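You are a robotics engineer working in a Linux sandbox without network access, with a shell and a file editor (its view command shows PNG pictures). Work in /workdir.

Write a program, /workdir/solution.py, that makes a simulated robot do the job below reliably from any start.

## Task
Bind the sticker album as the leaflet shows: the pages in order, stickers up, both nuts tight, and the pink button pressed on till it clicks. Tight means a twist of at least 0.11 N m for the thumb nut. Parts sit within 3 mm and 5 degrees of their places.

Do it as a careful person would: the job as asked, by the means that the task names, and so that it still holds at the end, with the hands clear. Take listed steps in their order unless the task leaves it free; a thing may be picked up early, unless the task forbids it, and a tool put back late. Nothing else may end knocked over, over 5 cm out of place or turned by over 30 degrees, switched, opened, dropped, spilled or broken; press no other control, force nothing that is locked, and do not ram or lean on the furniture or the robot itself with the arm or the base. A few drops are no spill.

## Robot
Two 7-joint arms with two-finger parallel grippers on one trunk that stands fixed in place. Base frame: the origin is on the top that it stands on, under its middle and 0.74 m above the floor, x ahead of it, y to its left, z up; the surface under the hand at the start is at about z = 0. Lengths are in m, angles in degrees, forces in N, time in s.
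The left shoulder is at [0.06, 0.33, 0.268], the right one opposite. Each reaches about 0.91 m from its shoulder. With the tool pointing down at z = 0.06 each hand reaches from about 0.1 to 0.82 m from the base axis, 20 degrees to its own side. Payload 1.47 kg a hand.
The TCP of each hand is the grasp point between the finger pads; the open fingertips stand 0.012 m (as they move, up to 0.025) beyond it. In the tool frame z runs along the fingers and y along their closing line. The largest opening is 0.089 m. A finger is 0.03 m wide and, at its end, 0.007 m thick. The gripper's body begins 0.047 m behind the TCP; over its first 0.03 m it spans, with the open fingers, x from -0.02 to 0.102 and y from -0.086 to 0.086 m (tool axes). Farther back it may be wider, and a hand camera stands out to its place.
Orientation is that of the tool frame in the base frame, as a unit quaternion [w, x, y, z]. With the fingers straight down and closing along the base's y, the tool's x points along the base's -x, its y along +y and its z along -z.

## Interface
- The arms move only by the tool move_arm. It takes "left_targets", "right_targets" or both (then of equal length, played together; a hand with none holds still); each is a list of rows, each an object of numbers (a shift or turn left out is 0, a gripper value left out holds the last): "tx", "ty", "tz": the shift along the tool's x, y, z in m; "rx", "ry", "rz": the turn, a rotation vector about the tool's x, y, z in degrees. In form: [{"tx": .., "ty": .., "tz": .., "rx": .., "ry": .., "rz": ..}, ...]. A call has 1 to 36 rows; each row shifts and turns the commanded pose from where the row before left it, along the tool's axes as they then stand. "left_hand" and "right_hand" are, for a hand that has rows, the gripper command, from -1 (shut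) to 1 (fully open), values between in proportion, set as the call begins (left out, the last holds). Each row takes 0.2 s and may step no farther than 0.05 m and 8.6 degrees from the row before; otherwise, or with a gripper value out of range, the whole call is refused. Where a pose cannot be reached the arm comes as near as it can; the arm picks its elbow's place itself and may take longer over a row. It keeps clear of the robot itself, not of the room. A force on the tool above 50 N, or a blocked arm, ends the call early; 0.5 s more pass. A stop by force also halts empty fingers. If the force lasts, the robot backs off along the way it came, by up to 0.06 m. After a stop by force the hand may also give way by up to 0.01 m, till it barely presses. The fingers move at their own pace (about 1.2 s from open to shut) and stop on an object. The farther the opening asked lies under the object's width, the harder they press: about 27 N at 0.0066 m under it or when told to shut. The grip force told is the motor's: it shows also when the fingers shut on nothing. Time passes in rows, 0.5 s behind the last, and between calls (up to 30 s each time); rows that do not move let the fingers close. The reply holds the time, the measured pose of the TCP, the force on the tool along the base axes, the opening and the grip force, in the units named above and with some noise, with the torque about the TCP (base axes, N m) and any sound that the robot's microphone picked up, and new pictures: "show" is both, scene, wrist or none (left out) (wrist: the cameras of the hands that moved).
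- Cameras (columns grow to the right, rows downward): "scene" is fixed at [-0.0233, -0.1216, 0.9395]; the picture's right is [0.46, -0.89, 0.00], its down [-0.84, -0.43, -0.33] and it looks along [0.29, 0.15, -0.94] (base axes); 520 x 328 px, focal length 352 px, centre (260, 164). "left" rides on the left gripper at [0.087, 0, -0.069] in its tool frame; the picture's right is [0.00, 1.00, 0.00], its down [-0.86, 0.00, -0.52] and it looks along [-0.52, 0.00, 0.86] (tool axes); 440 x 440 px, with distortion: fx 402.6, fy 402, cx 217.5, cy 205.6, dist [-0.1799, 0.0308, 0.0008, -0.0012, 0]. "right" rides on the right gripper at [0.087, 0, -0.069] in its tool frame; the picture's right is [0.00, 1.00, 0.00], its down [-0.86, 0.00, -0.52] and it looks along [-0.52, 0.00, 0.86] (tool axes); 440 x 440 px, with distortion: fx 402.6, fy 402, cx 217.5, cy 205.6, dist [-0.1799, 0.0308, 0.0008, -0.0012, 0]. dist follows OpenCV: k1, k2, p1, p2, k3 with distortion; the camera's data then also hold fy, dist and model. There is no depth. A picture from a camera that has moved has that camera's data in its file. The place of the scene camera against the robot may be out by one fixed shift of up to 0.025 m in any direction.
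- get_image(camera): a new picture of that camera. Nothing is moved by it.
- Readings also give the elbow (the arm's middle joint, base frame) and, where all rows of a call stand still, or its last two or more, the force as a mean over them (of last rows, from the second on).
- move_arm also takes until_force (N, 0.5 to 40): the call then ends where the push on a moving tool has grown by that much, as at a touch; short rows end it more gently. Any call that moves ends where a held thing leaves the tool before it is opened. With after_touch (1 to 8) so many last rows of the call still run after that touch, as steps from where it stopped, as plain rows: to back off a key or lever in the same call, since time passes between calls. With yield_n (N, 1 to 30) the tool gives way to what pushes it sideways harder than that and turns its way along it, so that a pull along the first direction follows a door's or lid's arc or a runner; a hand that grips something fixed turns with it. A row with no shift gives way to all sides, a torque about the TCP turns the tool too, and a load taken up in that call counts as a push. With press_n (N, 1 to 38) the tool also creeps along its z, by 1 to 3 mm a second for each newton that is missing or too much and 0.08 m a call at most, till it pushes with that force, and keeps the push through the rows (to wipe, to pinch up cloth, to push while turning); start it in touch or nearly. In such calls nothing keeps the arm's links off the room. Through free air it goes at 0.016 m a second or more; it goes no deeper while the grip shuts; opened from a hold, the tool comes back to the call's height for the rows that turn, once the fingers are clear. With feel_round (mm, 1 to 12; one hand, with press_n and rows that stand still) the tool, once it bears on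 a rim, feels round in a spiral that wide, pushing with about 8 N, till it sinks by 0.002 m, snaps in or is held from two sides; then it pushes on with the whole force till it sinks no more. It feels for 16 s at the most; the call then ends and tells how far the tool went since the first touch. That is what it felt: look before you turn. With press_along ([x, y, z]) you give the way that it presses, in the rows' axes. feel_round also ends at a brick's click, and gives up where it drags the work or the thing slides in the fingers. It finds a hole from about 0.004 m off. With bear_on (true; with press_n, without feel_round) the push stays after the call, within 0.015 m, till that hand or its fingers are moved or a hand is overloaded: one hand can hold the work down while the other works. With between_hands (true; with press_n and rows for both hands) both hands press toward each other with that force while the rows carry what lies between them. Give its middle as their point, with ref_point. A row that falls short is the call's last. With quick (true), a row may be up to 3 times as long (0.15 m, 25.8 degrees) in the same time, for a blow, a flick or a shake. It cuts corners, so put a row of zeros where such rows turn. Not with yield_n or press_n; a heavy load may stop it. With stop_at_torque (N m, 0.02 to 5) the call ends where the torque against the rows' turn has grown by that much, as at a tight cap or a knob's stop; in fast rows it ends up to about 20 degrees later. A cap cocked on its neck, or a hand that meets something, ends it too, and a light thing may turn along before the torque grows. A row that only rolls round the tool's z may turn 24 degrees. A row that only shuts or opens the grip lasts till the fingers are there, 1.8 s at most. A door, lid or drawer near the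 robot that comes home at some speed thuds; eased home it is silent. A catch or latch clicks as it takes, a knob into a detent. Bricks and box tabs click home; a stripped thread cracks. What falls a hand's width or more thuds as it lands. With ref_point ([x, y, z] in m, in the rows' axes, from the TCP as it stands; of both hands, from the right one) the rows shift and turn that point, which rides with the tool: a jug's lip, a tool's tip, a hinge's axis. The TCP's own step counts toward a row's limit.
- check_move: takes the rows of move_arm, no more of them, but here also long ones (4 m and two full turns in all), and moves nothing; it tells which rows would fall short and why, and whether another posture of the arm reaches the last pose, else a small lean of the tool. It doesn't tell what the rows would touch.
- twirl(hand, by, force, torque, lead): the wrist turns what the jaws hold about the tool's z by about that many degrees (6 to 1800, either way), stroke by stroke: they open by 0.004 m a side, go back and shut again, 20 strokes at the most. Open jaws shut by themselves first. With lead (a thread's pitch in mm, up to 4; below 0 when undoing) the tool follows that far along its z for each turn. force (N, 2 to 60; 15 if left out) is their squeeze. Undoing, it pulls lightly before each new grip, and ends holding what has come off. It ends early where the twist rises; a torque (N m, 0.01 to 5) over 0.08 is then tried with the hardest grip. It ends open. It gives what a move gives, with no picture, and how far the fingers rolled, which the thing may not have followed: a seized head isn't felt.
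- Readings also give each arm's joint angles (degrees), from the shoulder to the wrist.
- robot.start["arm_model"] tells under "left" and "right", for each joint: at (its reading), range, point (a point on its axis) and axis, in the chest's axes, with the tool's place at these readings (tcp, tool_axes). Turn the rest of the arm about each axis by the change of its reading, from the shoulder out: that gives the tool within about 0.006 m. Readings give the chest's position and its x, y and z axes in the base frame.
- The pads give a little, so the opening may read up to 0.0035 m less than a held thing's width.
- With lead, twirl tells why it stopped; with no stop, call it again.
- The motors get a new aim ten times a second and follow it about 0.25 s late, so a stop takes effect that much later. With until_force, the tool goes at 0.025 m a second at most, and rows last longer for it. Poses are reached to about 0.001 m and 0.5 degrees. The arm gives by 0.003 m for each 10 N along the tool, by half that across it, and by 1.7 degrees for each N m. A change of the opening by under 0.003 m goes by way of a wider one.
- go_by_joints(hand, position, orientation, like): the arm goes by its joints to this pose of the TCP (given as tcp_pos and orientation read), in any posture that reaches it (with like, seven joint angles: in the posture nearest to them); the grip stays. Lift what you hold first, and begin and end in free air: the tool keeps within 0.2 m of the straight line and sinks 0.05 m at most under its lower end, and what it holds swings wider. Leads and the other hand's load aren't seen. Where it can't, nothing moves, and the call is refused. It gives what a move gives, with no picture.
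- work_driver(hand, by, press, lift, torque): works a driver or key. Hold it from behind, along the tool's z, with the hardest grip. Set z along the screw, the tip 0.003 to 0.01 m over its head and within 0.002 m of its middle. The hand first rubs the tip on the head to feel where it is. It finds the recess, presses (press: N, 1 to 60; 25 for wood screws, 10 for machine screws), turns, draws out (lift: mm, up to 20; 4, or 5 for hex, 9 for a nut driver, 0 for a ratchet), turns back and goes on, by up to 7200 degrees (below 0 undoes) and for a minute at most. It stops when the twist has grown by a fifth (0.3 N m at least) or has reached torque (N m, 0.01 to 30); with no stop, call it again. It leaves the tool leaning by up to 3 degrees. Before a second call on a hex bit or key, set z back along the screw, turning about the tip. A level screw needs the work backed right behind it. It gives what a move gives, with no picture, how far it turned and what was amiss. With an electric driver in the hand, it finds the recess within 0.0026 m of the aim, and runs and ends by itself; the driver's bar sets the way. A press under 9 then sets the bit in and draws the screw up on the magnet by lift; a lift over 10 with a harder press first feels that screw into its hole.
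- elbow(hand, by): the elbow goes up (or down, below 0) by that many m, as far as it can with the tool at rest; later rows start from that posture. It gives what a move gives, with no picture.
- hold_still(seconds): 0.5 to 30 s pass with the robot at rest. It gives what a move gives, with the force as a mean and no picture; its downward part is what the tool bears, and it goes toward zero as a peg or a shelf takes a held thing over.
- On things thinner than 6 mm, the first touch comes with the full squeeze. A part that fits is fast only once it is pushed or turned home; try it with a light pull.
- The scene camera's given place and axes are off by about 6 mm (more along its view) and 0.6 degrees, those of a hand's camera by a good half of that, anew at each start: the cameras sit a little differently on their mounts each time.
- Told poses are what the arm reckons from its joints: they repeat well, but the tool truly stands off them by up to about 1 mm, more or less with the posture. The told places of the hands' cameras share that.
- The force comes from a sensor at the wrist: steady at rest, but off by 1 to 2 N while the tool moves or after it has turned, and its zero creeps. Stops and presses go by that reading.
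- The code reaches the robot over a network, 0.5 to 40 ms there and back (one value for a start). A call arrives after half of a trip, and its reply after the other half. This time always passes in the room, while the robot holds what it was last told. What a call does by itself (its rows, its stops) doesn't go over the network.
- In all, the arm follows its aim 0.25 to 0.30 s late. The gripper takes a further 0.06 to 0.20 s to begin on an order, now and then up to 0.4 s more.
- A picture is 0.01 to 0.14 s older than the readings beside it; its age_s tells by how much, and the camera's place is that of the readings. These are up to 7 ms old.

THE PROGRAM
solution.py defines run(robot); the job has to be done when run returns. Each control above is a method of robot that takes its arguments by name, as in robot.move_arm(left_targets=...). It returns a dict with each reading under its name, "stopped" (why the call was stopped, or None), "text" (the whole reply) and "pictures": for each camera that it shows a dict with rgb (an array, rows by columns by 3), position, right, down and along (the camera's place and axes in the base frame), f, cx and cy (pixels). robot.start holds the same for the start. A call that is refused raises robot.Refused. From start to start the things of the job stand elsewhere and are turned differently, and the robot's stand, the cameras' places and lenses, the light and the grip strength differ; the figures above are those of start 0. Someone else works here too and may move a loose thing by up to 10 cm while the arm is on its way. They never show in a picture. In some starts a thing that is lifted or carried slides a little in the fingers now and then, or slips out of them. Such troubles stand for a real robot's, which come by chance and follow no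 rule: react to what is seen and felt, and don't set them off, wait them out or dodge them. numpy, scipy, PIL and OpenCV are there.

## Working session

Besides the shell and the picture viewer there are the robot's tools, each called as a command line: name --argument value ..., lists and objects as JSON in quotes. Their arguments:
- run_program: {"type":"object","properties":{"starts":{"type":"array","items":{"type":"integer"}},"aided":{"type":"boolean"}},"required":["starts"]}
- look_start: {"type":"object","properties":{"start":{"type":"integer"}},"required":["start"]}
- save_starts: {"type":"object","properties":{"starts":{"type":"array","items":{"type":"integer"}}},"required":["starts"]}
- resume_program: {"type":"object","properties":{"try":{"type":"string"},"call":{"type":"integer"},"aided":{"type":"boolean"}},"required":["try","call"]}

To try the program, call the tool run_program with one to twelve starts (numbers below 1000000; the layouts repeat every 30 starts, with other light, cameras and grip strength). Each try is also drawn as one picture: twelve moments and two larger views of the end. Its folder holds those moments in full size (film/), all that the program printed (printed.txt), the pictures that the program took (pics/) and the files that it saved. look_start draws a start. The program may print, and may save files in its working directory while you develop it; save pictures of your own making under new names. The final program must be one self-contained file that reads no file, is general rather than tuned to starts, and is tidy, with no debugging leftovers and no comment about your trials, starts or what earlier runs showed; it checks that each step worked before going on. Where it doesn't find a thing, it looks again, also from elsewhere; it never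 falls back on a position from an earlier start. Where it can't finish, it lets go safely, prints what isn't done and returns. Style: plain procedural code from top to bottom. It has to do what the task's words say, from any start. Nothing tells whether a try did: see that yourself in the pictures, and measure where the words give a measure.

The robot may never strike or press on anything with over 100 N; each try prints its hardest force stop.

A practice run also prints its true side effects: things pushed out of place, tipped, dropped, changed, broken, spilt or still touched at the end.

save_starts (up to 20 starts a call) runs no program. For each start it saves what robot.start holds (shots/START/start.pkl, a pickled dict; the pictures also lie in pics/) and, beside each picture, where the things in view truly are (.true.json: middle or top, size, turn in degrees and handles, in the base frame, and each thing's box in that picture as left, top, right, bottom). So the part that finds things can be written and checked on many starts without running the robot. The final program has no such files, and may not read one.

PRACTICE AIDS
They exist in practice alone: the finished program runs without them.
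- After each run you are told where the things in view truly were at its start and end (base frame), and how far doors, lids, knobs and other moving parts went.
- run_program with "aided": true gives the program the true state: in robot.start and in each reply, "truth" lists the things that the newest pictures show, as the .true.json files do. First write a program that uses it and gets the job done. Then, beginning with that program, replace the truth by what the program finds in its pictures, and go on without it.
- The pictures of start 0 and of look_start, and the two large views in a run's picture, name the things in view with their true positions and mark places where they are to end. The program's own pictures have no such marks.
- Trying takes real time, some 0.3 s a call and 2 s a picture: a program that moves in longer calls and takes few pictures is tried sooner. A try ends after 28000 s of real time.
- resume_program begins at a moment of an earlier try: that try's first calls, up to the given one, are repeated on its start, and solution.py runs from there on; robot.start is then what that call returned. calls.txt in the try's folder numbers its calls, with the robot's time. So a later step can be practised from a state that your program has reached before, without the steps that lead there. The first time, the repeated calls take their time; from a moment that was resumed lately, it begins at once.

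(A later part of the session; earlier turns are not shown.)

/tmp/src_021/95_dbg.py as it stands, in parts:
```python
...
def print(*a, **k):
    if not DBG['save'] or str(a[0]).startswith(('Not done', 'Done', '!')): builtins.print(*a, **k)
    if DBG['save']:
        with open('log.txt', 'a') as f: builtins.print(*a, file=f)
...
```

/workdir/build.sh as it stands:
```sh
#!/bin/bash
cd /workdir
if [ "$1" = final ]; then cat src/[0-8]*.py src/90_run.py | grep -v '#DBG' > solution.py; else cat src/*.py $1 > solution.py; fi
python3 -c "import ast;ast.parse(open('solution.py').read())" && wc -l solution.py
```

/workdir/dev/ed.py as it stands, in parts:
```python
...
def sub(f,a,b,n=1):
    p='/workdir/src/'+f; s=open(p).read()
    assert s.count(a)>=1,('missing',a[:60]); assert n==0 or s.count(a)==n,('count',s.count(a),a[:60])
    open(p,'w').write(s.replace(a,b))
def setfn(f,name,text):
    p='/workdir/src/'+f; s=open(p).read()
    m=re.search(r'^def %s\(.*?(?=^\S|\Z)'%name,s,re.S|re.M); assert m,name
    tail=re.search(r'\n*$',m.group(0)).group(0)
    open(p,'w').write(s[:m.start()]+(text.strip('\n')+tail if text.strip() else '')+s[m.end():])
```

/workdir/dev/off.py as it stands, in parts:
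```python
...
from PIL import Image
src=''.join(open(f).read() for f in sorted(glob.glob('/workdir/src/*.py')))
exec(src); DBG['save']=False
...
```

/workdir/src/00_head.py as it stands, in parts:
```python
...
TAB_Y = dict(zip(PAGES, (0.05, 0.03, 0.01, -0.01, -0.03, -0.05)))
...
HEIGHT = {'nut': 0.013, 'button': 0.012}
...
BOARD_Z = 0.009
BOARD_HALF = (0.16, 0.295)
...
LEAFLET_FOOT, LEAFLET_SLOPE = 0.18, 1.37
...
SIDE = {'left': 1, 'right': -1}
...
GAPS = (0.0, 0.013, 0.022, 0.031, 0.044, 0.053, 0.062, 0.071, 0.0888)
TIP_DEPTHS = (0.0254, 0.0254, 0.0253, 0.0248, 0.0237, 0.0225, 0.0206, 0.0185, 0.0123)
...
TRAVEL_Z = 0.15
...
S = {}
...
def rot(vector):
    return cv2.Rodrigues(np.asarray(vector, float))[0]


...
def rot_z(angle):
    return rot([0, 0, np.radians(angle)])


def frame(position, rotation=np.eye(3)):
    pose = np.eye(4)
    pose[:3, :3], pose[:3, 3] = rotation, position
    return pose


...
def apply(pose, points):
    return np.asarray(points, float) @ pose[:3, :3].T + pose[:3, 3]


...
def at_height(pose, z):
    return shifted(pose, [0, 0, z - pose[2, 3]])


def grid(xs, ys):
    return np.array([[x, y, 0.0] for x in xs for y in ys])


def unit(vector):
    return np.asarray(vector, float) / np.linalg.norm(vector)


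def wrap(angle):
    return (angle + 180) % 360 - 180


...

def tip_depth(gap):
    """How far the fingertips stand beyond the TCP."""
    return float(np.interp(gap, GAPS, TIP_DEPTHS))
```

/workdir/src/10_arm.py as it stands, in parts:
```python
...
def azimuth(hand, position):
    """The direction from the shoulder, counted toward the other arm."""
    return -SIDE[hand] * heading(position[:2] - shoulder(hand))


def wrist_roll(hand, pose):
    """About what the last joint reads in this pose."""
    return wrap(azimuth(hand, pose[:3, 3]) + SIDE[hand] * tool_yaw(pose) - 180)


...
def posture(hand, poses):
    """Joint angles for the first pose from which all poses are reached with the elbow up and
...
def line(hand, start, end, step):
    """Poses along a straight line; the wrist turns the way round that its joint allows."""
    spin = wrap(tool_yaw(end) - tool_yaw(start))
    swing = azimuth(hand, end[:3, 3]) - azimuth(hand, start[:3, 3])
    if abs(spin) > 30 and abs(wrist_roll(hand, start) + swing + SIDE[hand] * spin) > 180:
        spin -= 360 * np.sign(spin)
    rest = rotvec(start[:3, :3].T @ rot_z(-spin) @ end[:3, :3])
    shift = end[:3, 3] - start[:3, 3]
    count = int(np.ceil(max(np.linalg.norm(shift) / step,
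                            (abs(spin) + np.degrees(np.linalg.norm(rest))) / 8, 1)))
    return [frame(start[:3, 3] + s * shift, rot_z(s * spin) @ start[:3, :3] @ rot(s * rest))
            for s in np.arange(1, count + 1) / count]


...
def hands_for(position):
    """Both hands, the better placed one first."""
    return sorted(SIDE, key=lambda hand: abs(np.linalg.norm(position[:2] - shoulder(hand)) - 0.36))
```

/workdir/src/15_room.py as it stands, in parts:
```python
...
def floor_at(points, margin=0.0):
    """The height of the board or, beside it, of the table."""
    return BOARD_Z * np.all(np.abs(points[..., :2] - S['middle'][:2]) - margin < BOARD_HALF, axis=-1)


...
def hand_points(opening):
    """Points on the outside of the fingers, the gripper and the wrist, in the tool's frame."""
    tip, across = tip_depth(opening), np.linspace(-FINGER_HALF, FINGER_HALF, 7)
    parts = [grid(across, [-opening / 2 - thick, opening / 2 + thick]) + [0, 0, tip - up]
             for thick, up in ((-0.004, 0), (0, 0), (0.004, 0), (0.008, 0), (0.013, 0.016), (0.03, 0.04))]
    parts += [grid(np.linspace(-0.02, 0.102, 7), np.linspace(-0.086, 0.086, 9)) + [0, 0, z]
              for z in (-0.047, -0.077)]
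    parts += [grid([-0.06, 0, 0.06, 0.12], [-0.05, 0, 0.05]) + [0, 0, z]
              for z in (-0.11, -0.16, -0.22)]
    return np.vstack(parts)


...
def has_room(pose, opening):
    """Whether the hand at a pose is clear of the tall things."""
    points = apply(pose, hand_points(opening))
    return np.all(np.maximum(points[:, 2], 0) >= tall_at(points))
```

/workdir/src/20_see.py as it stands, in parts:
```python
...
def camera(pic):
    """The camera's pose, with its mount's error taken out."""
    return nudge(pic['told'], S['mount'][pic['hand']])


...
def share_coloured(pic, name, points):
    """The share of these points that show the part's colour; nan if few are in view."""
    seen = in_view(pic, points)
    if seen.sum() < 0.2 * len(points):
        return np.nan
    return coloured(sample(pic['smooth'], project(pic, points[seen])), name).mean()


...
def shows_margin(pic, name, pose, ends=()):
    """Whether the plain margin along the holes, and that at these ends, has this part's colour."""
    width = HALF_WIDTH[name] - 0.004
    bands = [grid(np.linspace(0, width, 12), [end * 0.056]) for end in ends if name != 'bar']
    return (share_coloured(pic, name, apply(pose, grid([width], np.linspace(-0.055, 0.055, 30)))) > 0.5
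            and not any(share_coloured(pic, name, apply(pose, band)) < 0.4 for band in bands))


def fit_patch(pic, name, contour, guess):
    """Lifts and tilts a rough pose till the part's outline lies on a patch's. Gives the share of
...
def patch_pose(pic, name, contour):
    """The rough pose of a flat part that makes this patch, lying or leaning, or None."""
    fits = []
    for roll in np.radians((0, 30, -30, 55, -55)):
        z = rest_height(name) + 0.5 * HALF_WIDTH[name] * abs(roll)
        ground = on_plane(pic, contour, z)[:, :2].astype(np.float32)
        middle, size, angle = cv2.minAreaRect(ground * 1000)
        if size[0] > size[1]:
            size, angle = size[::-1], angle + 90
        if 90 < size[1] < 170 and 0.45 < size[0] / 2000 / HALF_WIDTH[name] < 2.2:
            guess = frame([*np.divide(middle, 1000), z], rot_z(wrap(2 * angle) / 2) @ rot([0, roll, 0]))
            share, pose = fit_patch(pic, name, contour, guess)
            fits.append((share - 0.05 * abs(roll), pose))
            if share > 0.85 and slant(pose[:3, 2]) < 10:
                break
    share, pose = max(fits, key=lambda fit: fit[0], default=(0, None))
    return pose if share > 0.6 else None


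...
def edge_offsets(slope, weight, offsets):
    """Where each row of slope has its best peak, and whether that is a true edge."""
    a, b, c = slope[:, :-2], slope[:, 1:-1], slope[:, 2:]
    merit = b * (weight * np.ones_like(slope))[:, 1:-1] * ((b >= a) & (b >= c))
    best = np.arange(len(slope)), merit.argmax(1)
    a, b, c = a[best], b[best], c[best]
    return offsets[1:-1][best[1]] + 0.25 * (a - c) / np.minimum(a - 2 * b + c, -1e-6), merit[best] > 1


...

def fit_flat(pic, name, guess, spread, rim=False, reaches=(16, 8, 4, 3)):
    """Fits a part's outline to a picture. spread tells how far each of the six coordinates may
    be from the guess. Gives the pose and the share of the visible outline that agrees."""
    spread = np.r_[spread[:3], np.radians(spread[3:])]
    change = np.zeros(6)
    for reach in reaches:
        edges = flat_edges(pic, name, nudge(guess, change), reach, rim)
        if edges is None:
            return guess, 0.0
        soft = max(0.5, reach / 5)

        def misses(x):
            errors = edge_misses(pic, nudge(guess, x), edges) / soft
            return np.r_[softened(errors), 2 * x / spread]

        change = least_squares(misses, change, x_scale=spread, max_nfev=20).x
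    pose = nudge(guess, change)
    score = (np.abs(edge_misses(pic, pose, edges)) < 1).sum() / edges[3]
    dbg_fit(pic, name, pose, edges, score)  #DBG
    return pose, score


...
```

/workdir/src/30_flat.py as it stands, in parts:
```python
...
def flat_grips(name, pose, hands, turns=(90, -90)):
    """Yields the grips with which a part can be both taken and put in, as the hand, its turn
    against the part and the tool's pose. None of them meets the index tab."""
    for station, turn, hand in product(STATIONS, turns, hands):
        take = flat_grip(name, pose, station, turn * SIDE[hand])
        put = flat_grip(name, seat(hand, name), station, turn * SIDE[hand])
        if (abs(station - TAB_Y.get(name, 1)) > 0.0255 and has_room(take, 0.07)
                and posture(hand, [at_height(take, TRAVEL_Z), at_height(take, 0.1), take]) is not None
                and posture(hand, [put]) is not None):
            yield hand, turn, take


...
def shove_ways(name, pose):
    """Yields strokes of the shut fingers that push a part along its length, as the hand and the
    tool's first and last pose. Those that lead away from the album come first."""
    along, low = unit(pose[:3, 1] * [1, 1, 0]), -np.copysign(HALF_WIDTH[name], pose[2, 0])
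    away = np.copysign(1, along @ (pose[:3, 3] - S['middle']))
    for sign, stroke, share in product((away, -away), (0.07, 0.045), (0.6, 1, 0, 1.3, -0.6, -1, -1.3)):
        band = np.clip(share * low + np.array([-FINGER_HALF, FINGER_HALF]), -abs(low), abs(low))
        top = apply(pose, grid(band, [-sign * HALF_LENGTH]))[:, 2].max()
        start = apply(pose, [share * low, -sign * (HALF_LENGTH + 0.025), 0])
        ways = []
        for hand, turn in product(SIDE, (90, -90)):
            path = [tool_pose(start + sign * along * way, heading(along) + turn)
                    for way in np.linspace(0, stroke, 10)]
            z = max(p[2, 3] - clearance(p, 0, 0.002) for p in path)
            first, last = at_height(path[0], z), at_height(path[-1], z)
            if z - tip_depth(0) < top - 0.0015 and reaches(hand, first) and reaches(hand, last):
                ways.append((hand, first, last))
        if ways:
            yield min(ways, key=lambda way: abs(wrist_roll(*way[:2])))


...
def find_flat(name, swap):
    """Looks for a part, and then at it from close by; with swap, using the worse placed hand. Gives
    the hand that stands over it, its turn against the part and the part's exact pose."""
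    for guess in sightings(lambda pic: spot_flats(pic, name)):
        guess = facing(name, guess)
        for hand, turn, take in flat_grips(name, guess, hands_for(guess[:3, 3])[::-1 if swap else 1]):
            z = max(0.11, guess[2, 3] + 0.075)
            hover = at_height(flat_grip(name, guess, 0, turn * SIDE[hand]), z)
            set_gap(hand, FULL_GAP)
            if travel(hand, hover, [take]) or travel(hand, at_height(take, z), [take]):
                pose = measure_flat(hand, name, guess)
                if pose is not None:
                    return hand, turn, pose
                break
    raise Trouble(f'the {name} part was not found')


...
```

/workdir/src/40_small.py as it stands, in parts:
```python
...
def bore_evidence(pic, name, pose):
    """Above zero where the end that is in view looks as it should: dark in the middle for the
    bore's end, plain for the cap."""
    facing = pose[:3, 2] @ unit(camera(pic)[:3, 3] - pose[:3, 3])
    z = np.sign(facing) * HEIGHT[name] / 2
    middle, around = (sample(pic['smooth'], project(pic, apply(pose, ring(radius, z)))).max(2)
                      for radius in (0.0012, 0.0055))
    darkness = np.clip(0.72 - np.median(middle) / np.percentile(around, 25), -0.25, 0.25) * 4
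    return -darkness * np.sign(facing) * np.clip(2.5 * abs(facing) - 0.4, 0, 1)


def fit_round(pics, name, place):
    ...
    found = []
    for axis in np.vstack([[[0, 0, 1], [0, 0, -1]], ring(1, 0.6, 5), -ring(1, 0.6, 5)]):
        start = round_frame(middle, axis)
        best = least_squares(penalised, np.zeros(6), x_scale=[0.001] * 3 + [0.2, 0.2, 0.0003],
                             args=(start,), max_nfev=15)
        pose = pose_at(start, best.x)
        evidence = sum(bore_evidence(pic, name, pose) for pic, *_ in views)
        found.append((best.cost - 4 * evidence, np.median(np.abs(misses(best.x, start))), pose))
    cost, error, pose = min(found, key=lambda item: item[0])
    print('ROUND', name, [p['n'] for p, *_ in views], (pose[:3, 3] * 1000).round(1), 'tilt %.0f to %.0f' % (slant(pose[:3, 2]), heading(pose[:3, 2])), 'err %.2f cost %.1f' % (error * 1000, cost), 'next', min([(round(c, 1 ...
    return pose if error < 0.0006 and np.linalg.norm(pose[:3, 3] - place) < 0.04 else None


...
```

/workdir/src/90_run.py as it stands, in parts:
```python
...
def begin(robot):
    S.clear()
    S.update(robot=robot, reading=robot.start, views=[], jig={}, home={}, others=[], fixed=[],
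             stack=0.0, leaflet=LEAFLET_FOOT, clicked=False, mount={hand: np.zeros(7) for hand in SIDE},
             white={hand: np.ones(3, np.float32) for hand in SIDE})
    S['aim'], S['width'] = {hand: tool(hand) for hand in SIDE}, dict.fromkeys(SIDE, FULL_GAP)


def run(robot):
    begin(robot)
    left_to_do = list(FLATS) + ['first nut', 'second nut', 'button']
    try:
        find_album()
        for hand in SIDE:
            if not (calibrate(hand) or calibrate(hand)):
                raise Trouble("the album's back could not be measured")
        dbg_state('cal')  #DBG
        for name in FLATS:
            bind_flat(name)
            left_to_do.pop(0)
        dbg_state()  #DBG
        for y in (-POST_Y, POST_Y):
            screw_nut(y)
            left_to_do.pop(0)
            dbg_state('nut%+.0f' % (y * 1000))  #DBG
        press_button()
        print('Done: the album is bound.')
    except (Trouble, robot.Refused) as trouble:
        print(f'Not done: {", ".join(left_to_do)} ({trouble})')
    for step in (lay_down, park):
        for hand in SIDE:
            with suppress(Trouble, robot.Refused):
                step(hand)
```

```bash
cd /workdir && python3 - <<'E'
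exec(open('dev/ed.py').read())
sub('15_room.py',"""    return BOARD_Z * np.all(np.abs(points[..., :2] - S['middle'][:2]) - margin < BOARD_HALF, axis=-1)
""","""    out = np.abs(points[..., :2] - S['middle'][:2])
    return BOARD_Z * np.all(out - margin < BOARD_HALF, axis=-1)
""")
sub('15_room.py',"""    parts = [grid(across, [-opening / 2 - thick, opening / 2 + thick]) + [0, 0, tip - up]
             for thick, up in ((-0.004, 0), (0, 0), (0.004, 0), (0.008, 0), (0.013, 0.016), (0.03, 0.04))]
""","""    finger = ((-0.004, 0), (0, 0), (0.004, 0), (0.008, 0), (0.013, 0.016), (0.03, 0.04))
    parts = [grid(across, [-opening / 2 - thick, opening / 2 + thick]) + [0, 0, tip - up]
             for thick, up in finger]
""")
sub('20_see.py',"""    return (share_coloured(pic, name, apply(pose, grid([width], np.linspace(-0.055, 0.055, 30)))) > 0.5
""","""    spine = grid([width], np.linspace(-0.055, 0.055, 30))
    return (share_coloured(pic, name, apply(pose, spine)) > 0.5
""")
sub('20_see.py',"""            guess = frame([*np.divide(middle, 1000), z], rot_z(wrap(2 * angle) / 2) @ rot([0, roll, 0]))
            share, pose = fit_patch(pic, name, contour, guess)
""","""            turn = rot_z(wrap(2 * angle) / 2) @ rot([0, roll, 0])
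            share, pose = fit_patch(pic, name, contour, frame([*np.divide(middle, 1000), z], turn))
""")
sub('20_see.py',"""    return offsets[1:-1][best[1]] + 0.25 * (a - c) / np.minimum(a - 2 * b + c, -1e-6), merit[best] > 1
""","""    between = 0.25 * (a - c) / np.minimum(a - 2 * b + c, -1e-6)
    return offsets[1:-1][best[1]] + between, merit[best] > 1
""")
sub('30_flat.py',"""        if (abs(station - TAB_Y.get(name, 1)) > 0.0255 and has_room(take, 0.07)
                and posture(hand, [at_height(take, TRAVEL_Z), at_height(take, 0.1), take]) is not None
                and posture(hand, [put]) is not None):
""","""        down = [at_height(take, TRAVEL_Z), at_height(take, 0.1), take]
        if (abs(station - TAB_Y.get(name, 1)) > 0.0255 and has_room(take, 0.07)
                and posture(hand, down) is not None and posture(hand, [put]) is not None):
""")
sub('30_flat.py',"""    for sign, stroke, share in product((away, -away), (0.07, 0.045), (0.6, 1, 0, 1.3, -0.6, -1, -1.3)):
""","""    shares = (0.6, 1, 0, 1.3, -0.6, -1, -1.3)
    for sign, stroke, share in product((away, -away), (0.07, 0.045), shares):
""")
sub('30_flat.py',"""        for hand, turn, take in flat_grips(name, guess, hands_for(guess[:3, 3])[::-1 if swap else 1]):
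""","""        hands = hands_for(guess[:3, 3])
        for hand, turn, take in flat_grips(name, guess, hands[::-1] if swap else hands):
""")
sub('90_run.py',"""             stack=0.0, leaflet=LEAFLET_FOOT, clicked=False, mount={hand: np.zeros(7) for hand in SIDE},
""","""             stack=0.0, leaflet=LEAFLET_FOOT, clicked=False,
             mount={hand: np.zeros(7) for hand in SIDE},
""")
sub('90_run.py',"except (Trouble, robot.Refused) as trouble:","except (Trouble, robot.Refused, ValueError) as trouble:")
setfn('00_head.py','tip_depth','''
def tip_depth(opening):
    """How far the fingertips stand beyond the TCP."""
    return float(np.interp(opening, GAPS, TIP_DEPTHS))
''')
sub('10_arm.py',"    swing = azimuth(hand, end[:3, 3])","    sweep = azimuth(hand, end[:3, 3])")
sub('10_arm.py',"wrist_roll(hand, start) + swing +","wrist_roll(hand, start) + sweep +")
sub('20_see.py',"rim=False, reaches=(16, 8, 4, 3)):","rim=False, searches=(16, 8, 4, 3)):")
sub('20_see.py',"    for reach in reaches:","    for reach in searches:")
sub('30_flat.py',"reaches=(","searches=(",0)
sub('40_small.py',"""    facing = pose[:3, 2] @ unit(camera(pic)[:3, 3] - pose[:3, 3])
    z = np.sign(facing) * HEIGHT[name] / 2""","""    toward = pose[:3, 2] @ unit(camera(pic)[:3, 3] - pose[:3, 3])
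    z = np.sign(toward) * HEIGHT[name] / 2""")
sub('40_small.py',"np.sign(facing) * np.clip(2.5 * abs(facing) - 0.4, 0, 1)","np.sign(toward) * np.clip(2.5 * abs(toward) - 0.4, 0, 1)")
sub('40_small.py',"    cost, error, pose = min(found, key=lambda item: item[0])\n","    _, error, pose = min(found, key=lambda item: item[0])\n    cost = _  #DBG\n")
s=open('src/20_see.py').read(); open('src/20_see.py','w').write('\n\n'+s.lstrip('\n'))
sub('00_head.py',"S = {}\n","S = {}  # the robot, its last reply and what has been found out so far\n")
E
./build.sh final; awk 'length>100{print FNR": "length": "$0}' solution.py; python3 - <<'E'
import re
s=open('/workdir/solution.py').read()
print(len(re.findall(r'\n{4,}',s)), repr(s[-60:]), s[:300])
import importlib.util as u; sp=u.spec_from_file_location('s','/workdir/solution.py'); m=u.module_from_spec(sp); sp.loader.exec_module(m)
E
grep -n "#" solution.py | grep -v "# -----"
```

```text
1620 solution.py
1 'uppress(Trouble, robot.Refused):\n                step(hand)\n' """Binds the sticker album: six pages, cover, spine bar, two thumb nuts, press button.

Poses are 4 x 4 matrices in the base frame. A flat part's frame lies in the middle of its top
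face, x toward its holes, y along its length. Lengths are in m, angles in degrees.
"""
from contextlib import suppress
13:# The parts, as the leaflet orders them. Each page has its index tab at its own place.
22:# Radius and height of the rims that make up a round part, from its bore's end on.
27:NUT_PITCH, NUT_TORQUE = 0.8, 0.16  # mm and N m
28:CAUGHT_LOAD = 0.6  # N; more than this hangs on a nut only once the album does
34:# Hue, its spread and the range of saturation of each part in a white-balanced picture.
40:# The robot. SIDE is the sign of y on a hand's own side.
49:STATIONS = (0, -0.017, 0.017, -0.036, 0.036, -0.056, 0.056)  # where along a flat part to grip
50:ASKEW, STEEP = 10, 28  # the most that a flat part may lean to be threaded, and to be gripped
51:# An elbow swings outward when the arm is folded far or the tool leans; a wall stands on the right.
53:# The first joint of a parked arm turns the shoulder's housing out of the other arm's way.
56:S = {}  # the robot, its last reply and what has been found out so far
466:    balanced = np.where(rgb > 248, balanced.max(2, keepdims=True), balanced)  # overexposed channels
```

```bash
cd /workdir && python3 - <<'E'
import re,glob
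fs=sorted(glob.glob('/workdir/src/*.py'))
for i,f in enumerate(fs[:-1]):
    s=open(f).read().strip('\n')+'\n'
    s=re.sub(r'\n{4,}','\n\n\n',s)
    open(f,'w').write(('\n\n' if i else '')+s)
E
./build.sh final; python3 -c "
import re;s=open('/workdir/solution.py').read();print(len(re.findall(r'\n{4,}',s)))"; cp solution.py dev/final_v1.py; ls runs | sed 's/.*start//' | sort -n | uniq | tail -5
```

```text
1619 solution.py
0
280
285
288
289
296
```

run_program --starts '[600,601,602,603,604,605,606,607,608,609,610,611]' --aided false

```text
start 600: the program ran to its end; ended at 846 s after 506 calls; force stops 0; side effects: none; picture: runs/040_start600/film.png
truly, at the start (base frame, m): sticker page middle [0.322, -0.164, 0.018], turned -90.0 degrees; sticker page middle [0.422, 0.286, 0.018], turned -90.0 degrees; sticker page middle [0.222, -0.164, 0.018], turned -90.0 degrees; sticker page middle [0.222, 0.286, 0.018], turned -90.0 degrees; sticker page middle [0.422, -0.164, 0.018], turned -90.0 degrees; sticker page middle [0.322, 0.286, 0.018], turned -90.0 degrees; album cover middle [0.432, 0.061, 0.021], turned -90.0 degrees; spine bar middle [0.207, 0.061, 0.02], turned -90.0 degrees; thumb nut middle [0.382, 0.178, 0.016], turned -52.0 degrees; thumb nut middle [0.396, 0.381, 0.007], turned 34.0 degrees; press button middle [0.328, 0.156, 0.015], turned 109.0 degrees; album back middle [0.322, 0.061, 0.027], turned -90.0 degrees; cream project board middle [0.322, 0.061, 0.009], turned -90.0 degrees; sticker album leaflet middle [0.608, 0.032, 0.133], turned -88.0 degrees
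truly, at the end (base frame, m): sticker page middle [0.319, 0.06, 0.014], turned -89.0 degrees; sticker page middle [0.319, 0.06, 0.017], turned -89.0 degrees; sticker page middle [0.319, 0.061, 0.019], turned -89.0 degrees; sticker page middle [0.319, 0.06, 0.022], turned -90.0 degrees; sticker page middle [0.319, 0.06, 0.024], turned -90.0 degrees; sticker page middle [0.319, 0.06, 0.027], turned -90.0 degrees; album cover middle [0.322, 0.061, 0.031], turned -89.0 degrees; spine bar middle [0.339, 0.061, 0.034], turned -89.0 degrees; thumb nut middle [0.354, 0.145, 0.019], turned -50.0 degrees; thumb nut middle [0.339, 0.021, 0.043], turned -166.0 degrees; press button middle [0.328, 0.156, 0.015], turned 109.0 degrees; ball of twine middle [0.662, -0.45, 0.035], turned 90.0 degrees
Not done: second nut, button (a nut could not be set on its pin)

start 601: the program ran to its end; ended at 842 s after 378 calls; force stops 0; side effects: none; picture: runs/040_start601/film.png
truly, at the start (base frame, m): sticker page middle [0.372, -0.214, 0.018], turned -90.0 degrees; sticker page middle [0.472, 0.236, 0.018], turned -90.0 degrees; sticker page middle [0.272, -0.214, 0.018], turned -90.0 degrees; sticker page middle [0.272, 0.236, 0.018], turned -90.0 degrees; sticker page middle [0.472, -0.214, 0.018], turned -90.0 degrees; sticker page middle [0.372, 0.236, 0.018], turned -90.0 degrees; album cover middle [0.482, 0.011, 0.021], turned -90.0 degrees; spine bar middle [0.257, 0.011, 0.02], turned -90.0 degrees; thumb nut middle [0.411, 0.113, 0.016], turned 62.0 degrees; thumb nut middle [0.528, 0.364, 0.007], turned 34.0 degrees; sticker album leaflet middle [0.656, 0.021, 0.133], turned -92.0 degrees; album back middle [0.372, 0.011, 0.027], turned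 -90.0 degrees; cream project board middle [0.372, 0.011, 0.009], turned -90.0 degrees
truly, at the end (base frame, m): album cover middle [0.372, 0.011, 0.031], turned -90.0 degrees; spine bar middle [0.389, 0.011, 0.034], turned -90.0 degrees; press button middle [0.36, -0.031, 0.037], turned -173.0 degrees; folded blue t-shirt middle [0.547, 0.761, 0.03], turned -89.0 degrees; succulent middle [0.712, 0.511, 0.053], turned 90.0 degrees; folded blue t-shirt middle [0.553, 0.766, 0.01], turned -91.0 degrees
Done: the album is bound.

start 602: the program ran to its end; ended at 830 s after 381 calls; force stops 0; side effects: none; picture: runs/040_start602/film.png
truly, at the start (base frame, m): sticker page middle [0.372, -0.314, 0.018], turned -90.0 degrees; sticker page middle [0.471, 0.136, 0.018], turned -90.0 degrees; sticker page middle [0.272, -0.314, 0.018], turned -90.0 degrees; sticker page middle [0.271, 0.136, 0.018], turned -90.0 degrees; sticker page middle [0.472, -0.314, 0.018], turned -90.0 degrees; sticker page middle [0.371, 0.136, 0.018], turned -90.0 degrees; album cover middle [0.482, -0.089, 0.021], turned -90.0 degrees; spine bar middle [0.257, -0.089, 0.02], turned -90.0 degrees; thumb nut middle [0.196, 0.232, 0.007], turned 83.0 degrees; thumb nut middle [0.518, -0.222, 0.016], turned -69.0 degrees; press button middle [0.177, -0.173, 0.006], turned 83.0 degrees; sticker album leaflet middle [0.657, -0.144, 0.133], turned -92.0 degrees; album back middle [0.372, -0.089, 0.027], turned -90.0 degrees; cream project board middle [0.372, -0.089, 0.009], turned -90.0 degrees; ball of twine middle [0.712, -0.599, 0.035], turned 90.0 degrees
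truly, at the end (base frame, m): sticker page middle [0.368, -0.09, 0.014], turned -90.0 degrees; sticker page middle [0.369, -0.09, 0.019], turned -89.0 degrees; sticker page middle [0.369, -0.09, 0.022], turned -89.0 degrees; sticker page middle [0.369, -0.089, 0.024], turned -89.0 degrees; sticker page middle [0.369, -0.09, 0.027], turned -90.0 degrees; album cover middle [0.372, -0.089, 0.031], turned -90.0 degrees; spine bar middle [0.39, -0.089, 0.034], turned -90.0 degrees; thumb nut middle [0.389, -0.049, 0.043], turned 85.0 degrees; thumb nut middle [0.39, -0.129, 0.043], turned -94.0 degrees; press button middle [0.36, -0.131, 0.037], turned 143.0 degrees; folded blue t-shirt middle [0.547, 0.661, 0.03], turned -89.0 degrees; folded blue t-shirt middle [0.553, 0.667, 0.01], turned -91.0 degrees; pink t-shirt middle [0.304, 0.688, 0.022], its own corners (two of the hem, then the upper outer ends) [[0.218, 0.695, 0.002], [0.285, 0.606, 0.001], [0.345, 0.61, 0.001], [0.215, 0.769, 0.001]], the middle of its top edge [0.364, 0.675, 0.002], 26% lying open; succulent middle [0.712, 0.411, 0.053], turned 90.0 degrees
Done: the album is bound.

start 603: the program ran to its end; ended at 799 s after 373 calls; force stops 0; side effects: none; picture: runs/040_start603/film.png
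truly, at the start (base frame, m): sticker page middle [0.322, -0.214, 0.018], turned -90.0 degrees; sticker page middle [0.422, 0.236, 0.018], turned -90.0 degrees; sticker page middle [0.222, -0.214, 0.018], turned -90.0 degrees; sticker page middle [0.222, 0.236, 0.018], turned -90.0 degrees; sticker page middle [0.422, -0.214, 0.018], turned -90.0 degrees; sticker page middle [0.322, 0.236, 0.018], turned -90.0 degrees; album cover middle [0.432, 0.011, 0.021], turned -90.0 degrees; spine bar middle [0.207, 0.011, 0.02], turned -90.0 degrees; thumb nut middle [0.457, -0.082, 0.016], turned 20.0 degrees; thumb nut middle [0.327, -0.099, 0.016], turned -88.0 degrees; sticker album leaflet middle [0.619, 0.029, 0.133], turned -92.0 degrees; album back middle [0.322, 0.011, 0.027], turned -90.0 degrees; cream project board middle [0.322, 0.011, 0.009], turned -90.0 degrees; ball of twine middle [0.662, -0.5, 0.035], turned 90.0 degrees
truly, at the end (base frame, m): sticker page middle [0.318, 0.011, 0.014], turned -89.0 degrees; sticker page middle [0.318, 0.011, 0.017], turned -89.0 degrees; sticker page middle [0.318, 0.011, 0.019], turned -89.0 degrees; sticker page middle [0.318, 0.011, 0.022], turned -89.0 degrees; sticker page middle [0.318, 0.011, 0.024], turned -89.0 degrees; sticker page middle [0.318, 0.011, 0.027], turned -89.0 degrees; album cover middle [0.322, 0.011, 0.031], turned -89.0 degrees; spine bar middle [0.338, 0.011, 0.034], turned -89.0 degrees; thumb nut middle [0.338, 0.051, 0.043], turned 85.0 degrees; thumb nut middle [0.339, -0.029, 0.043], turned -67.0 degrees; press button middle [0.31, -0.031, 0.037], turned 38.0 degrees; ball of twine middle [0.662, -0.5, 0.035], turned 90.0 degrees
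Done: the album is bound.

start 604: the program ran to its end; ended at 924 s after 435 calls; force stops 0; side effects: none; picture: runs/040_start604/film.png
truly, at the start (base frame, m): sticker page middle [0.371, -0.164, 0.018], turned -90.0 degrees; sticker page middle [0.471, 0.286, 0.018], turned -90.0 degrees; sticker page middle [0.271, -0.164, 0.018], turned -90.0 degrees; sticker page middle [0.271, 0.286, 0.018], turned -90.0 degrees; sticker page middle [0.471, -0.164, 0.018], turned -90.0 degrees; sticker page middle [0.371, 0.286, 0.018], turned -90.0 degrees; album cover middle [0.482, 0.061, 0.021], turned -90.0 degrees; spine bar middle [0.257, 0.061, 0.02], turned -90.0 degrees; thumb nut middle [0.327, -0.035, 0.016], turned -92.0 degrees; thumb nut middle [0.224, 0.091, 0.016], turned 73.0 degrees; press button middle [0.367, -0.063, 0.015], turned 144.0 degrees; album back middle [0.372, 0.061, 0.027], turned -90.0 degrees; cream project board middle [0.372, 0.061, 0.009], turned -90.0 degrees; sticker album leaflet middle [0.65, -0.005, 0.133], turned -90.0 degrees
truly, at the end (base frame, m): sticker page middle [0.368, 0.061, 0.014], turned -91.0 degrees; sticker page middle [0.368, 0.061, 0.017], turned -91.0 degrees; sticker page middle [0.368, 0.061, 0.019], turned -90.0 degrees; sticker page middle [0.368, 0.061, 0.022], turned -90.0 degrees; sticker page middle [0.368, 0.061, 0.024], turned -90.0 degrees; sticker page middle [0.368, 0.06, 0.027], turned -90.0 degrees; album cover middle [0.372, 0.06, 0.031], turned -90.0 degrees; spine bar middle [0.389, 0.061, 0.034], turned -90.0 degrees; thumb nut middle [0.389, 0.021, 0.043], turned -66.0 degrees; thumb nut middle [0.389, 0.101, 0.043], turned 34.0 degrees; press button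 middle [0.36, 0.018, 0.037], turned 100.0 degrees; ball of twine middle [0.712, -0.45, 0.035], turned 90.0 degrees
Done: the album is bound.

start 605: the program ran to its end; ended at 937 s after 437 calls; force stops 0; side effects: none; picture: runs/040_start605/film.png
truly, at the start (base frame, m): sticker page middle [0.372, -0.114, 0.018], turned -90.0 degrees; sticker page middle [0.471, 0.336, 0.018], turned -90.0 degrees; sticker page middle [0.272, -0.114, 0.018], turned -90.0 degrees; sticker page middle [0.271, 0.336, 0.018], turned -90.0 degrees; sticker page middle [0.472, -0.114, 0.018], turned -90.0 degrees; sticker page middle [0.371, 0.336, 0.018], turned -90.0 degrees; album cover middle [0.482, 0.111, 0.021], turned -90.0 degrees; spine bar middle [0.257, 0.111, 0.02], turned -90.0 degrees; thumb nut middle [0.229, -0.018, 0.016], turned -7.0 degrees; press button middle [0.198, -0.138, 0.006], turned -97.0 degrees; album back middle [0.372, 0.111, 0.027], turned -90.0 degrees; cream project board middle [0.372, 0.111, 0.009], turned -90.0 degrees; sticker album leaflet middle [0.658, 0.124, 0.133], turned -93.0 degrees
truly, at the end (base frame, m): sticker page middle [0.368, 0.111, 0.014], turned -89.0 degrees; sticker page middle [0.368, 0.111, 0.017], turned -89.0 degrees; sticker page middle [0.368, 0.111, 0.019], turned -90.0 degrees; sticker page middle [0.368, 0.111, 0.022], turned -90.0 degrees; sticker page middle [0.368, 0.111, 0.024], turned -90.0 degrees; sticker page middle [0.368, 0.111, 0.027], turned -90.0 degrees; album cover middle [0.372, 0.111, 0.031], turned -89.0 degrees; spine bar middle [0.389, 0.111, 0.034], turned -89.0 degrees; thumb nut middle [0.389, 0.151, 0.043], turned -15.0 degrees; thumb nut middle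 [0.389, 0.071, 0.043], turned -2.0 degrees; press button middle [0.36, 0.069, 0.037], turned 143.0 degrees; ball of twine middle [0.712, -0.399, 0.035], turned 90.0 degrees; succulent middle [0.712, 0.611, 0.053], turned 90.0 degrees
Done: the album is bound.

start 606: the program ran to its end; ended at 790 s after 361 calls; force stops 0; side effects: none; picture: runs/040_start606/film.png
truly, at the start (base frame, m): sticker page middle [0.322, -0.164, 0.018], turned -90.0 degrees; sticker page middle [0.422, 0.286, 0.018], turned -90.0 degrees; sticker page middle [0.222, -0.164, 0.018], turned -90.0 degrees; sticker page middle [0.222, 0.286, 0.018], turned -90.0 degrees; sticker page middle [0.422, -0.164, 0.018], turned -90.0 degrees; sticker page middle [0.322, 0.286, 0.018], turned -90.0 degrees; album cover middle [0.432, 0.061, 0.021], turned -90.0 degrees; spine bar middle [0.207, 0.061, 0.02], turned -90.0 degrees; thumb nut middle [0.148, 0.227, 0.007], turned -140.0 degrees; thumb nut middle [0.407, -0.039, 0.016], turned 12.0 degrees; press button middle [0.49, -0.036, 0.01], turned -16.0 degrees; album back middle [0.322, 0.061, 0.027], turned -90.0 degrees; cream project board middle [0.322, 0.061, 0.009], turned -90.0 degrees; sticker album leaflet middle [0.622, 0.051, 0.133], turned -92.0 degrees
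truly, at the end (base frame, m): sticker page middle [0.319, 0.068, 0.016], turned -90.0 degrees; sticker page middle [0.32, 0.067, 0.018], turned -90.0 degrees; sticker page middle [0.319, 0.067, 0.021], turned -90.0 degrees; sticker page middle [0.319, 0.067, 0.023], turned -90.0 degrees; sticker page middle [0.319, 0.067, 0.026], turned -90.0 degrees; sticker page middle [0.319, 0.067, 0.028], turned -90.0 degrees; album cover middle [0.323, 0.066, 0.033], turned -90.0 degrees; spine bar middle [0.339, 0.066, 0.035], turned -90.0 degrees; thumb nut middle [0.34, 0.106, 0.046], turned -153.0 degrees; thumb nut middle [0.34, 0.026, 0.044], turned 32.0 degrees; press button middle [0.491, -0.036, 0.01], turned -18.0 degrees; ball of twine middle [0.662, -0.45, 0.035], turned 90.0 degrees
Not done: second nut, button (a nut is not tight on the bar)

start 607: the program ran to its end; ended at 913 s after 371 calls; force stops 0; side effects: none; picture: runs/040_start607/film.png
truly, at the start (base frame, m): sticker page middle [0.372, -0.114, 0.018], turned -90.0 degrees; sticker page middle [0.471, 0.336, 0.018], turned -90.0 degrees; sticker page middle [0.272, -0.114, 0.018], turned -90.0 degrees; sticker page middle [0.271, 0.336, 0.018], turned -90.0 degrees; sticker page middle [0.472, -0.114, 0.018], turned -90.0 degrees; sticker page middle [0.371, 0.336, 0.018], turned -90.0 degrees; album cover middle [0.482, 0.111, 0.021], turned -90.0 degrees; spine bar middle [0.257, 0.111, 0.02], turned -90.0 degrees; thumb nut middle [0.522, 0.014, 0.016], turned 46.0 degrees; thumb nut middle [0.43, 0.448, 0.007], turned 15.0 degrees; album back middle [0.372, 0.111, 0.027], turned -90.0 degrees; cream project board middle [0.372, 0.111, 0.009], turned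 -90.0 degrees; sticker album leaflet middle [0.666, 0.076, 0.133], turned -88.0 degrees
truly, at the end (base frame, m): sticker page middle [0.369, 0.112, 0.014], turned -90.0 degrees; sticker page middle [0.369, 0.111, 0.017], turned -89.0 degrees; sticker page middle [0.369, 0.111, 0.019], turned -90.0 degrees; sticker page middle [0.369, 0.111, 0.022], turned -90.0 degrees; sticker page middle [0.369, 0.112, 0.024], turned -90.0 degrees; sticker page middle [0.368, 0.111, 0.027], turned -89.0 degrees; album cover middle [0.372, 0.111, 0.031], turned -90.0 degrees; spine bar middle [0.389, 0.112, 0.034], turned -89.0 degrees; thumb nut middle [0.389, 0.072, 0.043], turned 29.0 degrees; thumb nut middle [0.389, 0.152, 0.043], turned -115.0 degrees; press button middle [0.36, 0.069, 0.037], turned -161.0 degrees; ball of twine middle [0.712, -0.399, 0.035], turned 90.0 degrees
Done: the album is bound.

start 608: the program ran to its end; ended at 967 s after 449 calls; force stops 0; side effects: none; picture: runs/040_start608/film.png
truly, at the start (base frame, m): sticker page middle [0.372, -0.114, 0.018], turned -90.0 degrees; sticker page middle [0.471, 0.336, 0.018], turned -90.0 degrees; sticker page middle [0.272, -0.114, 0.018], turned -90.0 degrees; sticker page middle [0.271, 0.336, 0.018], turned -90.0 degrees; sticker page middle [0.472, -0.114, 0.018], turned -90.0 degrees; sticker page middle [0.371, 0.336, 0.018], turned -90.0 degrees; album cover middle [0.482, 0.111, 0.021], turned -90.0 degrees; spine bar middle [0.257, 0.111, 0.02], turned -90.0 degrees; thumb nut middle [0.565, 0.274, 0.007], turned -110.0 degrees; thumb nut middle [0.428, 0.209, 0.016], turned 153.0 degrees; press button middle [0.348, -0.004, 0.015], turned -122.0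 degrees; album back middle [0.372, 0.111, 0.027], turned -90.0 degrees; cream project board middle [0.372, 0.111, 0.009], turned -90.0 degrees; sticker album leaflet middle [0.675, 0.13, 0.133], turned -89.0 degrees
truly, at the end (base frame, m): sticker page middle [0.367, 0.111, 0.014], turned -89.0 degrees; sticker page middle [0.368, 0.11, 0.017], turned -89.0 degrees; sticker page middle [0.368, 0.11, 0.019], turned -89.0 degrees; sticker page middle [0.368, 0.111, 0.022], turned -90.0 degrees; sticker page middle [0.368, 0.111, 0.024], turned -90.0 degrees; sticker page middle [0.368, 0.111, 0.027], turned -90.0 degrees; album cover middle [0.371, 0.111, 0.031], turned -89.0 degrees; spine bar middle [0.388, 0.11, 0.034], turned -89.0 degrees; thumb nut middle [0.389, 0.071, 0.043], turned 89.0 degrees; thumb nut middle [0.388, 0.151, 0.043], turned 51.0 degrees; press button middle [0.36, 0.069, 0.037], turned -166.0 degrees; ball of twine middle [0.712, -0.399, 0.035], turned 90.0 degrees
Done: the album is bound.

start 609: the program ran to its end; ended at 905 s after 414 calls; force stops 0; side effects: none; picture: runs/040_start609/film.png
truly, at the start (base frame, m): sticker page middle [0.371, -0.114, 0.018], turned -90.0 degrees; sticker page middle [0.471, 0.336, 0.018], turned -90.0 degrees; sticker page middle [0.271, -0.114, 0.018], turned -90.0 degrees; sticker page middle [0.271, 0.336, 0.018], turned -90.0 degrees; sticker page middle [0.471, -0.114, 0.018], turned -90.0 degrees; sticker page middle [0.371, 0.336, 0.018], turned -90.0 degrees; album cover middle [0.482, 0.111, 0.021], turned -90.0 degrees; spine bar middle [0.257, 0.111, 0.02], turned -90.0 degrees; thumb nut middle [0.175, 0.194, 0.007], turned -67.0 degrees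; thumb nut middle [0.297, 0.149, 0.016], turned -161.0 degrees; press button middle [0.568, 0.107, 0.009], turned -90.0 degrees; album back middle [0.372, 0.111, 0.027], turned -90.0 degrees; cream project board middle [0.372, 0.111, 0.009], turned -90.0 degrees; sticker album leaflet middle [0.678, 0.092, 0.133], turned -89.0 degrees; ball of twine middle [0.712, -0.4, 0.035], turned 90.0 degrees
truly, at the end (base frame, m): sticker page middle [0.368, 0.112, 0.014], turned -91.0 degrees; sticker page middle [0.368, 0.112, 0.017], turned -91.0 degrees; sticker page middle [0.368, 0.112, 0.019], turned -91.0 degrees; sticker page middle [0.368, 0.111, 0.022], turned -91.0 degrees; sticker page middle [0.368, 0.112, 0.024], turned -90.0 degrees; sticker page middle [0.368, 0.111, 0.027], turned -91.0 degrees; album cover middle [0.372, 0.111, 0.031], turned -91.0 degrees; spine bar middle [0.389, 0.111, 0.034], turned -91.0 degrees; thumb nut middle [0.389, 0.152, 0.043], turned -64.0 degrees; thumb nut middle [0.388, 0.072, 0.043], turned 82.0 degrees; press button middle [0.359, 0.069, 0.037], turned 95.0 degrees; ball of twine middle [0.712, -0.4, 0.035], turned 90.0 degrees
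Done: the album is bound.

start 610: the program ran to its end; ended at 828 s after 376 calls; force stops 0; side effects: none; picture: runs/040_start610/film.png
truly, at the start (base frame, m): sticker page middle [0.322, -0.214, 0.018], turned -90.0 degrees; sticker page middle [0.422, 0.236, 0.018], turned -90.0 degrees; sticker page middle [0.222, -0.214, 0.018], turned -90.0 degrees; sticker page middle [0.222, 0.236, 0.018], turned -90.0 degrees; sticker page middle [0.422, -0.214, 0.018], turned -90.0 degrees; sticker page middle [0.322, 0.236, 0.018], turned -90.0 degrees; album cover middle [0.432, 0.011, 0.021], turned -90.0 degrees; spine bar middle [0.207, 0.011, 0.02], turned -90.0 degrees; thumb nut middle [0.372, -0.076, 0.016], turned -65.0 degrees; press button middle [0.362, 0.118, 0.015], turned -109.0 degrees; album back middle [0.322, 0.011, 0.027], turned -90.0 degrees; cream project board middle [0.322, 0.011, 0.009], turned -90.0 degrees; sticker album leaflet middle [0.614, 0.016, 0.133], turned -86.0 degrees; ball of twine middle [0.662, -0.5, 0.035], turned 90.0 degrees
truly, at the end (base frame, m): sticker page middle [0.319, 0.012, 0.014], turned -89.0 degrees; sticker page middle [0.318, 0.012, 0.017], turned -89.0 degrees; sticker page middle [0.319, 0.012, 0.019], turned -90.0 degrees; sticker page middle [0.318, 0.012, 0.022], turned -89.0 degrees; sticker page middle [0.319, 0.012, 0.024], turned -89.0 degrees; sticker page middle [0.318, 0.012, 0.027], turned -89.0 degrees; album cover middle [0.322, 0.012, 0.031], turned -89.0 degrees; spine bar middle [0.339, 0.012, 0.034], turned -90.0 degrees; thumb nut middle [0.339, 0.052, 0.043], turned -101.0 degrees; thumb nut middle [0.339, -0.028, 0.043], turned -36.0 degrees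; press button middle [0.31, -0.03, 0.037], turned -75.0 degrees; ball of twine middle [0.662, -0.5, 0.035], turned 90.0 degrees
Done: the album is bound.

start 611: the program ran to its end; ended at 833 s after 361 calls; force stops 0; side effects: none; picture: runs/040_start611/film.png
truly, at the start (base frame, m): sticker page middle [0.372, -0.164, 0.018], turned -90.0 degrees; sticker page middle [0.471, 0.286, 0.018], turned -90.0 degrees; sticker page middle [0.272, -0.164, 0.018], turned -90.0 degrees; sticker page middle [0.271, 0.286, 0.018], turned -90.0 degrees; sticker page middle [0.472, -0.164, 0.018], turned -90.0 degrees; sticker page middle [0.371, 0.286, 0.018], turned -90.0 degrees; album cover middle [0.482, 0.061, 0.021], turned -90.0 degrees; spine bar middle [0.257, 0.061, 0.02], turned -90.0 degrees; thumb nut middle [0.228, 0.159, 0.016], turned 166.0 degrees; thumb nut middle [0.37, -0.077, 0.016], turned 71.0 degrees; press button middle [0.301, -0.01, 0.015], turned -41.0 degrees; album back middle [0.372, 0.061, 0.027], turned -90.0 degrees; cream project board middle [0.372, 0.061, 0.009], turned -90.0 degrees; sticker album leaflet middle [0.662, 0.033, 0.133], turned -94.0 degrees
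truly, at the end (base frame, m): sticker page middle [0.369, 0.061, 0.014], turned -89.0 degrees; sticker page middle [0.369, 0.06, 0.019], turned -89.0 degrees; sticker page middle [0.369, 0.06, 0.022], turned -89.0 degrees; sticker page middle [0.369, 0.061, 0.024], turned -90.0 degrees; sticker page middle [0.369, 0.061, 0.027], turned -89.0 degrees; album cover middle [0.373, 0.06, 0.031], turned -89.0 degrees; spine bar middle [0.389, 0.061, 0.034], turned -89.0 degrees; thumb nut middle [0.389, 0.101, 0.043], turned 96.0 degrees; thumb nut middle [0.39, 0.021, 0.043], turned 89.0 degrees; press button middle [0.361, 0.018, 0.037], turned -106.0 degrees; ball of twine middle [0.712, -0.449, 0.035], turned 90.0 degrees; succulent middle [0.712, 0.561, 0.053], turned 90.0 degrees
Done: the album is bound.
```

View /workdir/runs/040_start600/film.png

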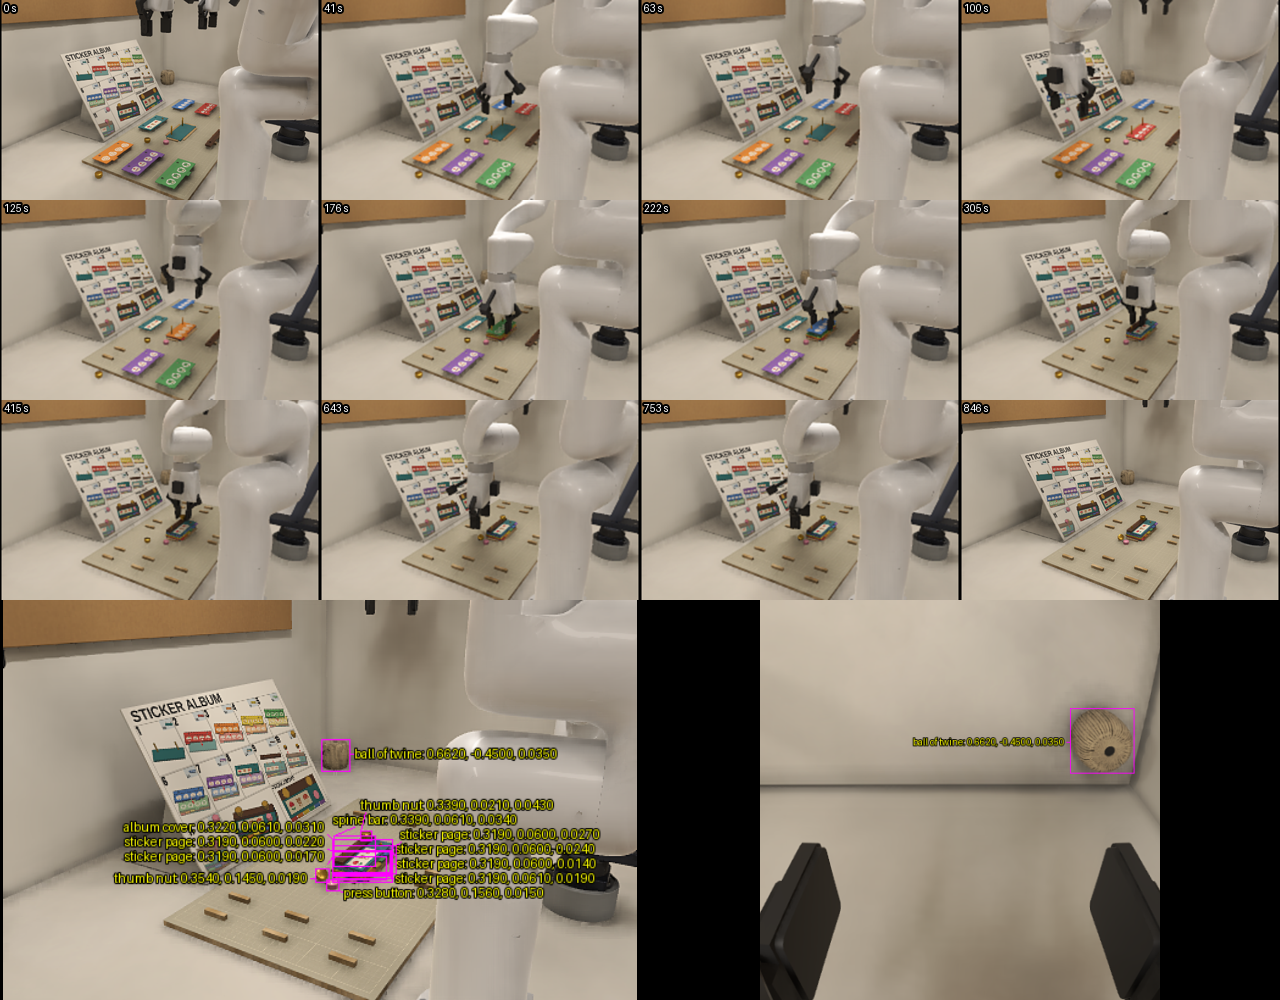

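```bash
cd /workdir; ls runs/040_start600 runs/040_start600/pics | head -80 | tr '\n' ' '; ./build.sh
```

```text
runs/040_start600: calls.txt film film.png pics printed.txt solution.py  runs/040_start600/pics: 000_left.json 000_left.png 000_right.json 000_right.png 000_scene.json 000_scene.png 003_left.json 003_left.png 006_left.json 006_left.png 008_left.json 008_left.png 011_left.json 011_left.png 013_left.json 013_left.png 016_left.json 016_left.png 026_right.json 026_right.png 029_right.json 029_right.png 032_right.json 032_right.png 034_right.json 034_right.png 037_right.json 037_right.png 048_right.json 048_right.png 057_right.json 057_right.png 073_right.json 073_right.png 081_left.json 081_left.png 089_left.json 089_left.png 100_left.json 100_left.png 105_left.json 105_left.png 113_left.json 113_left.png 124_left.json 124_left.png 130_right.json 130_right.png 138_right.json 138_right.png 148_right.json 148_right.png 153_right.json 153_right.png 161_right.json 161_right.png 174_right.json 174_right.png 189_right.json 189_right.png 195_left.json 195_left.png 202_left.json 202_left.png 212_left.json 212_left.png 216_left.json 216_left.png 224_left.json 224_left.png 236_left.json 1684 solution.py
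```

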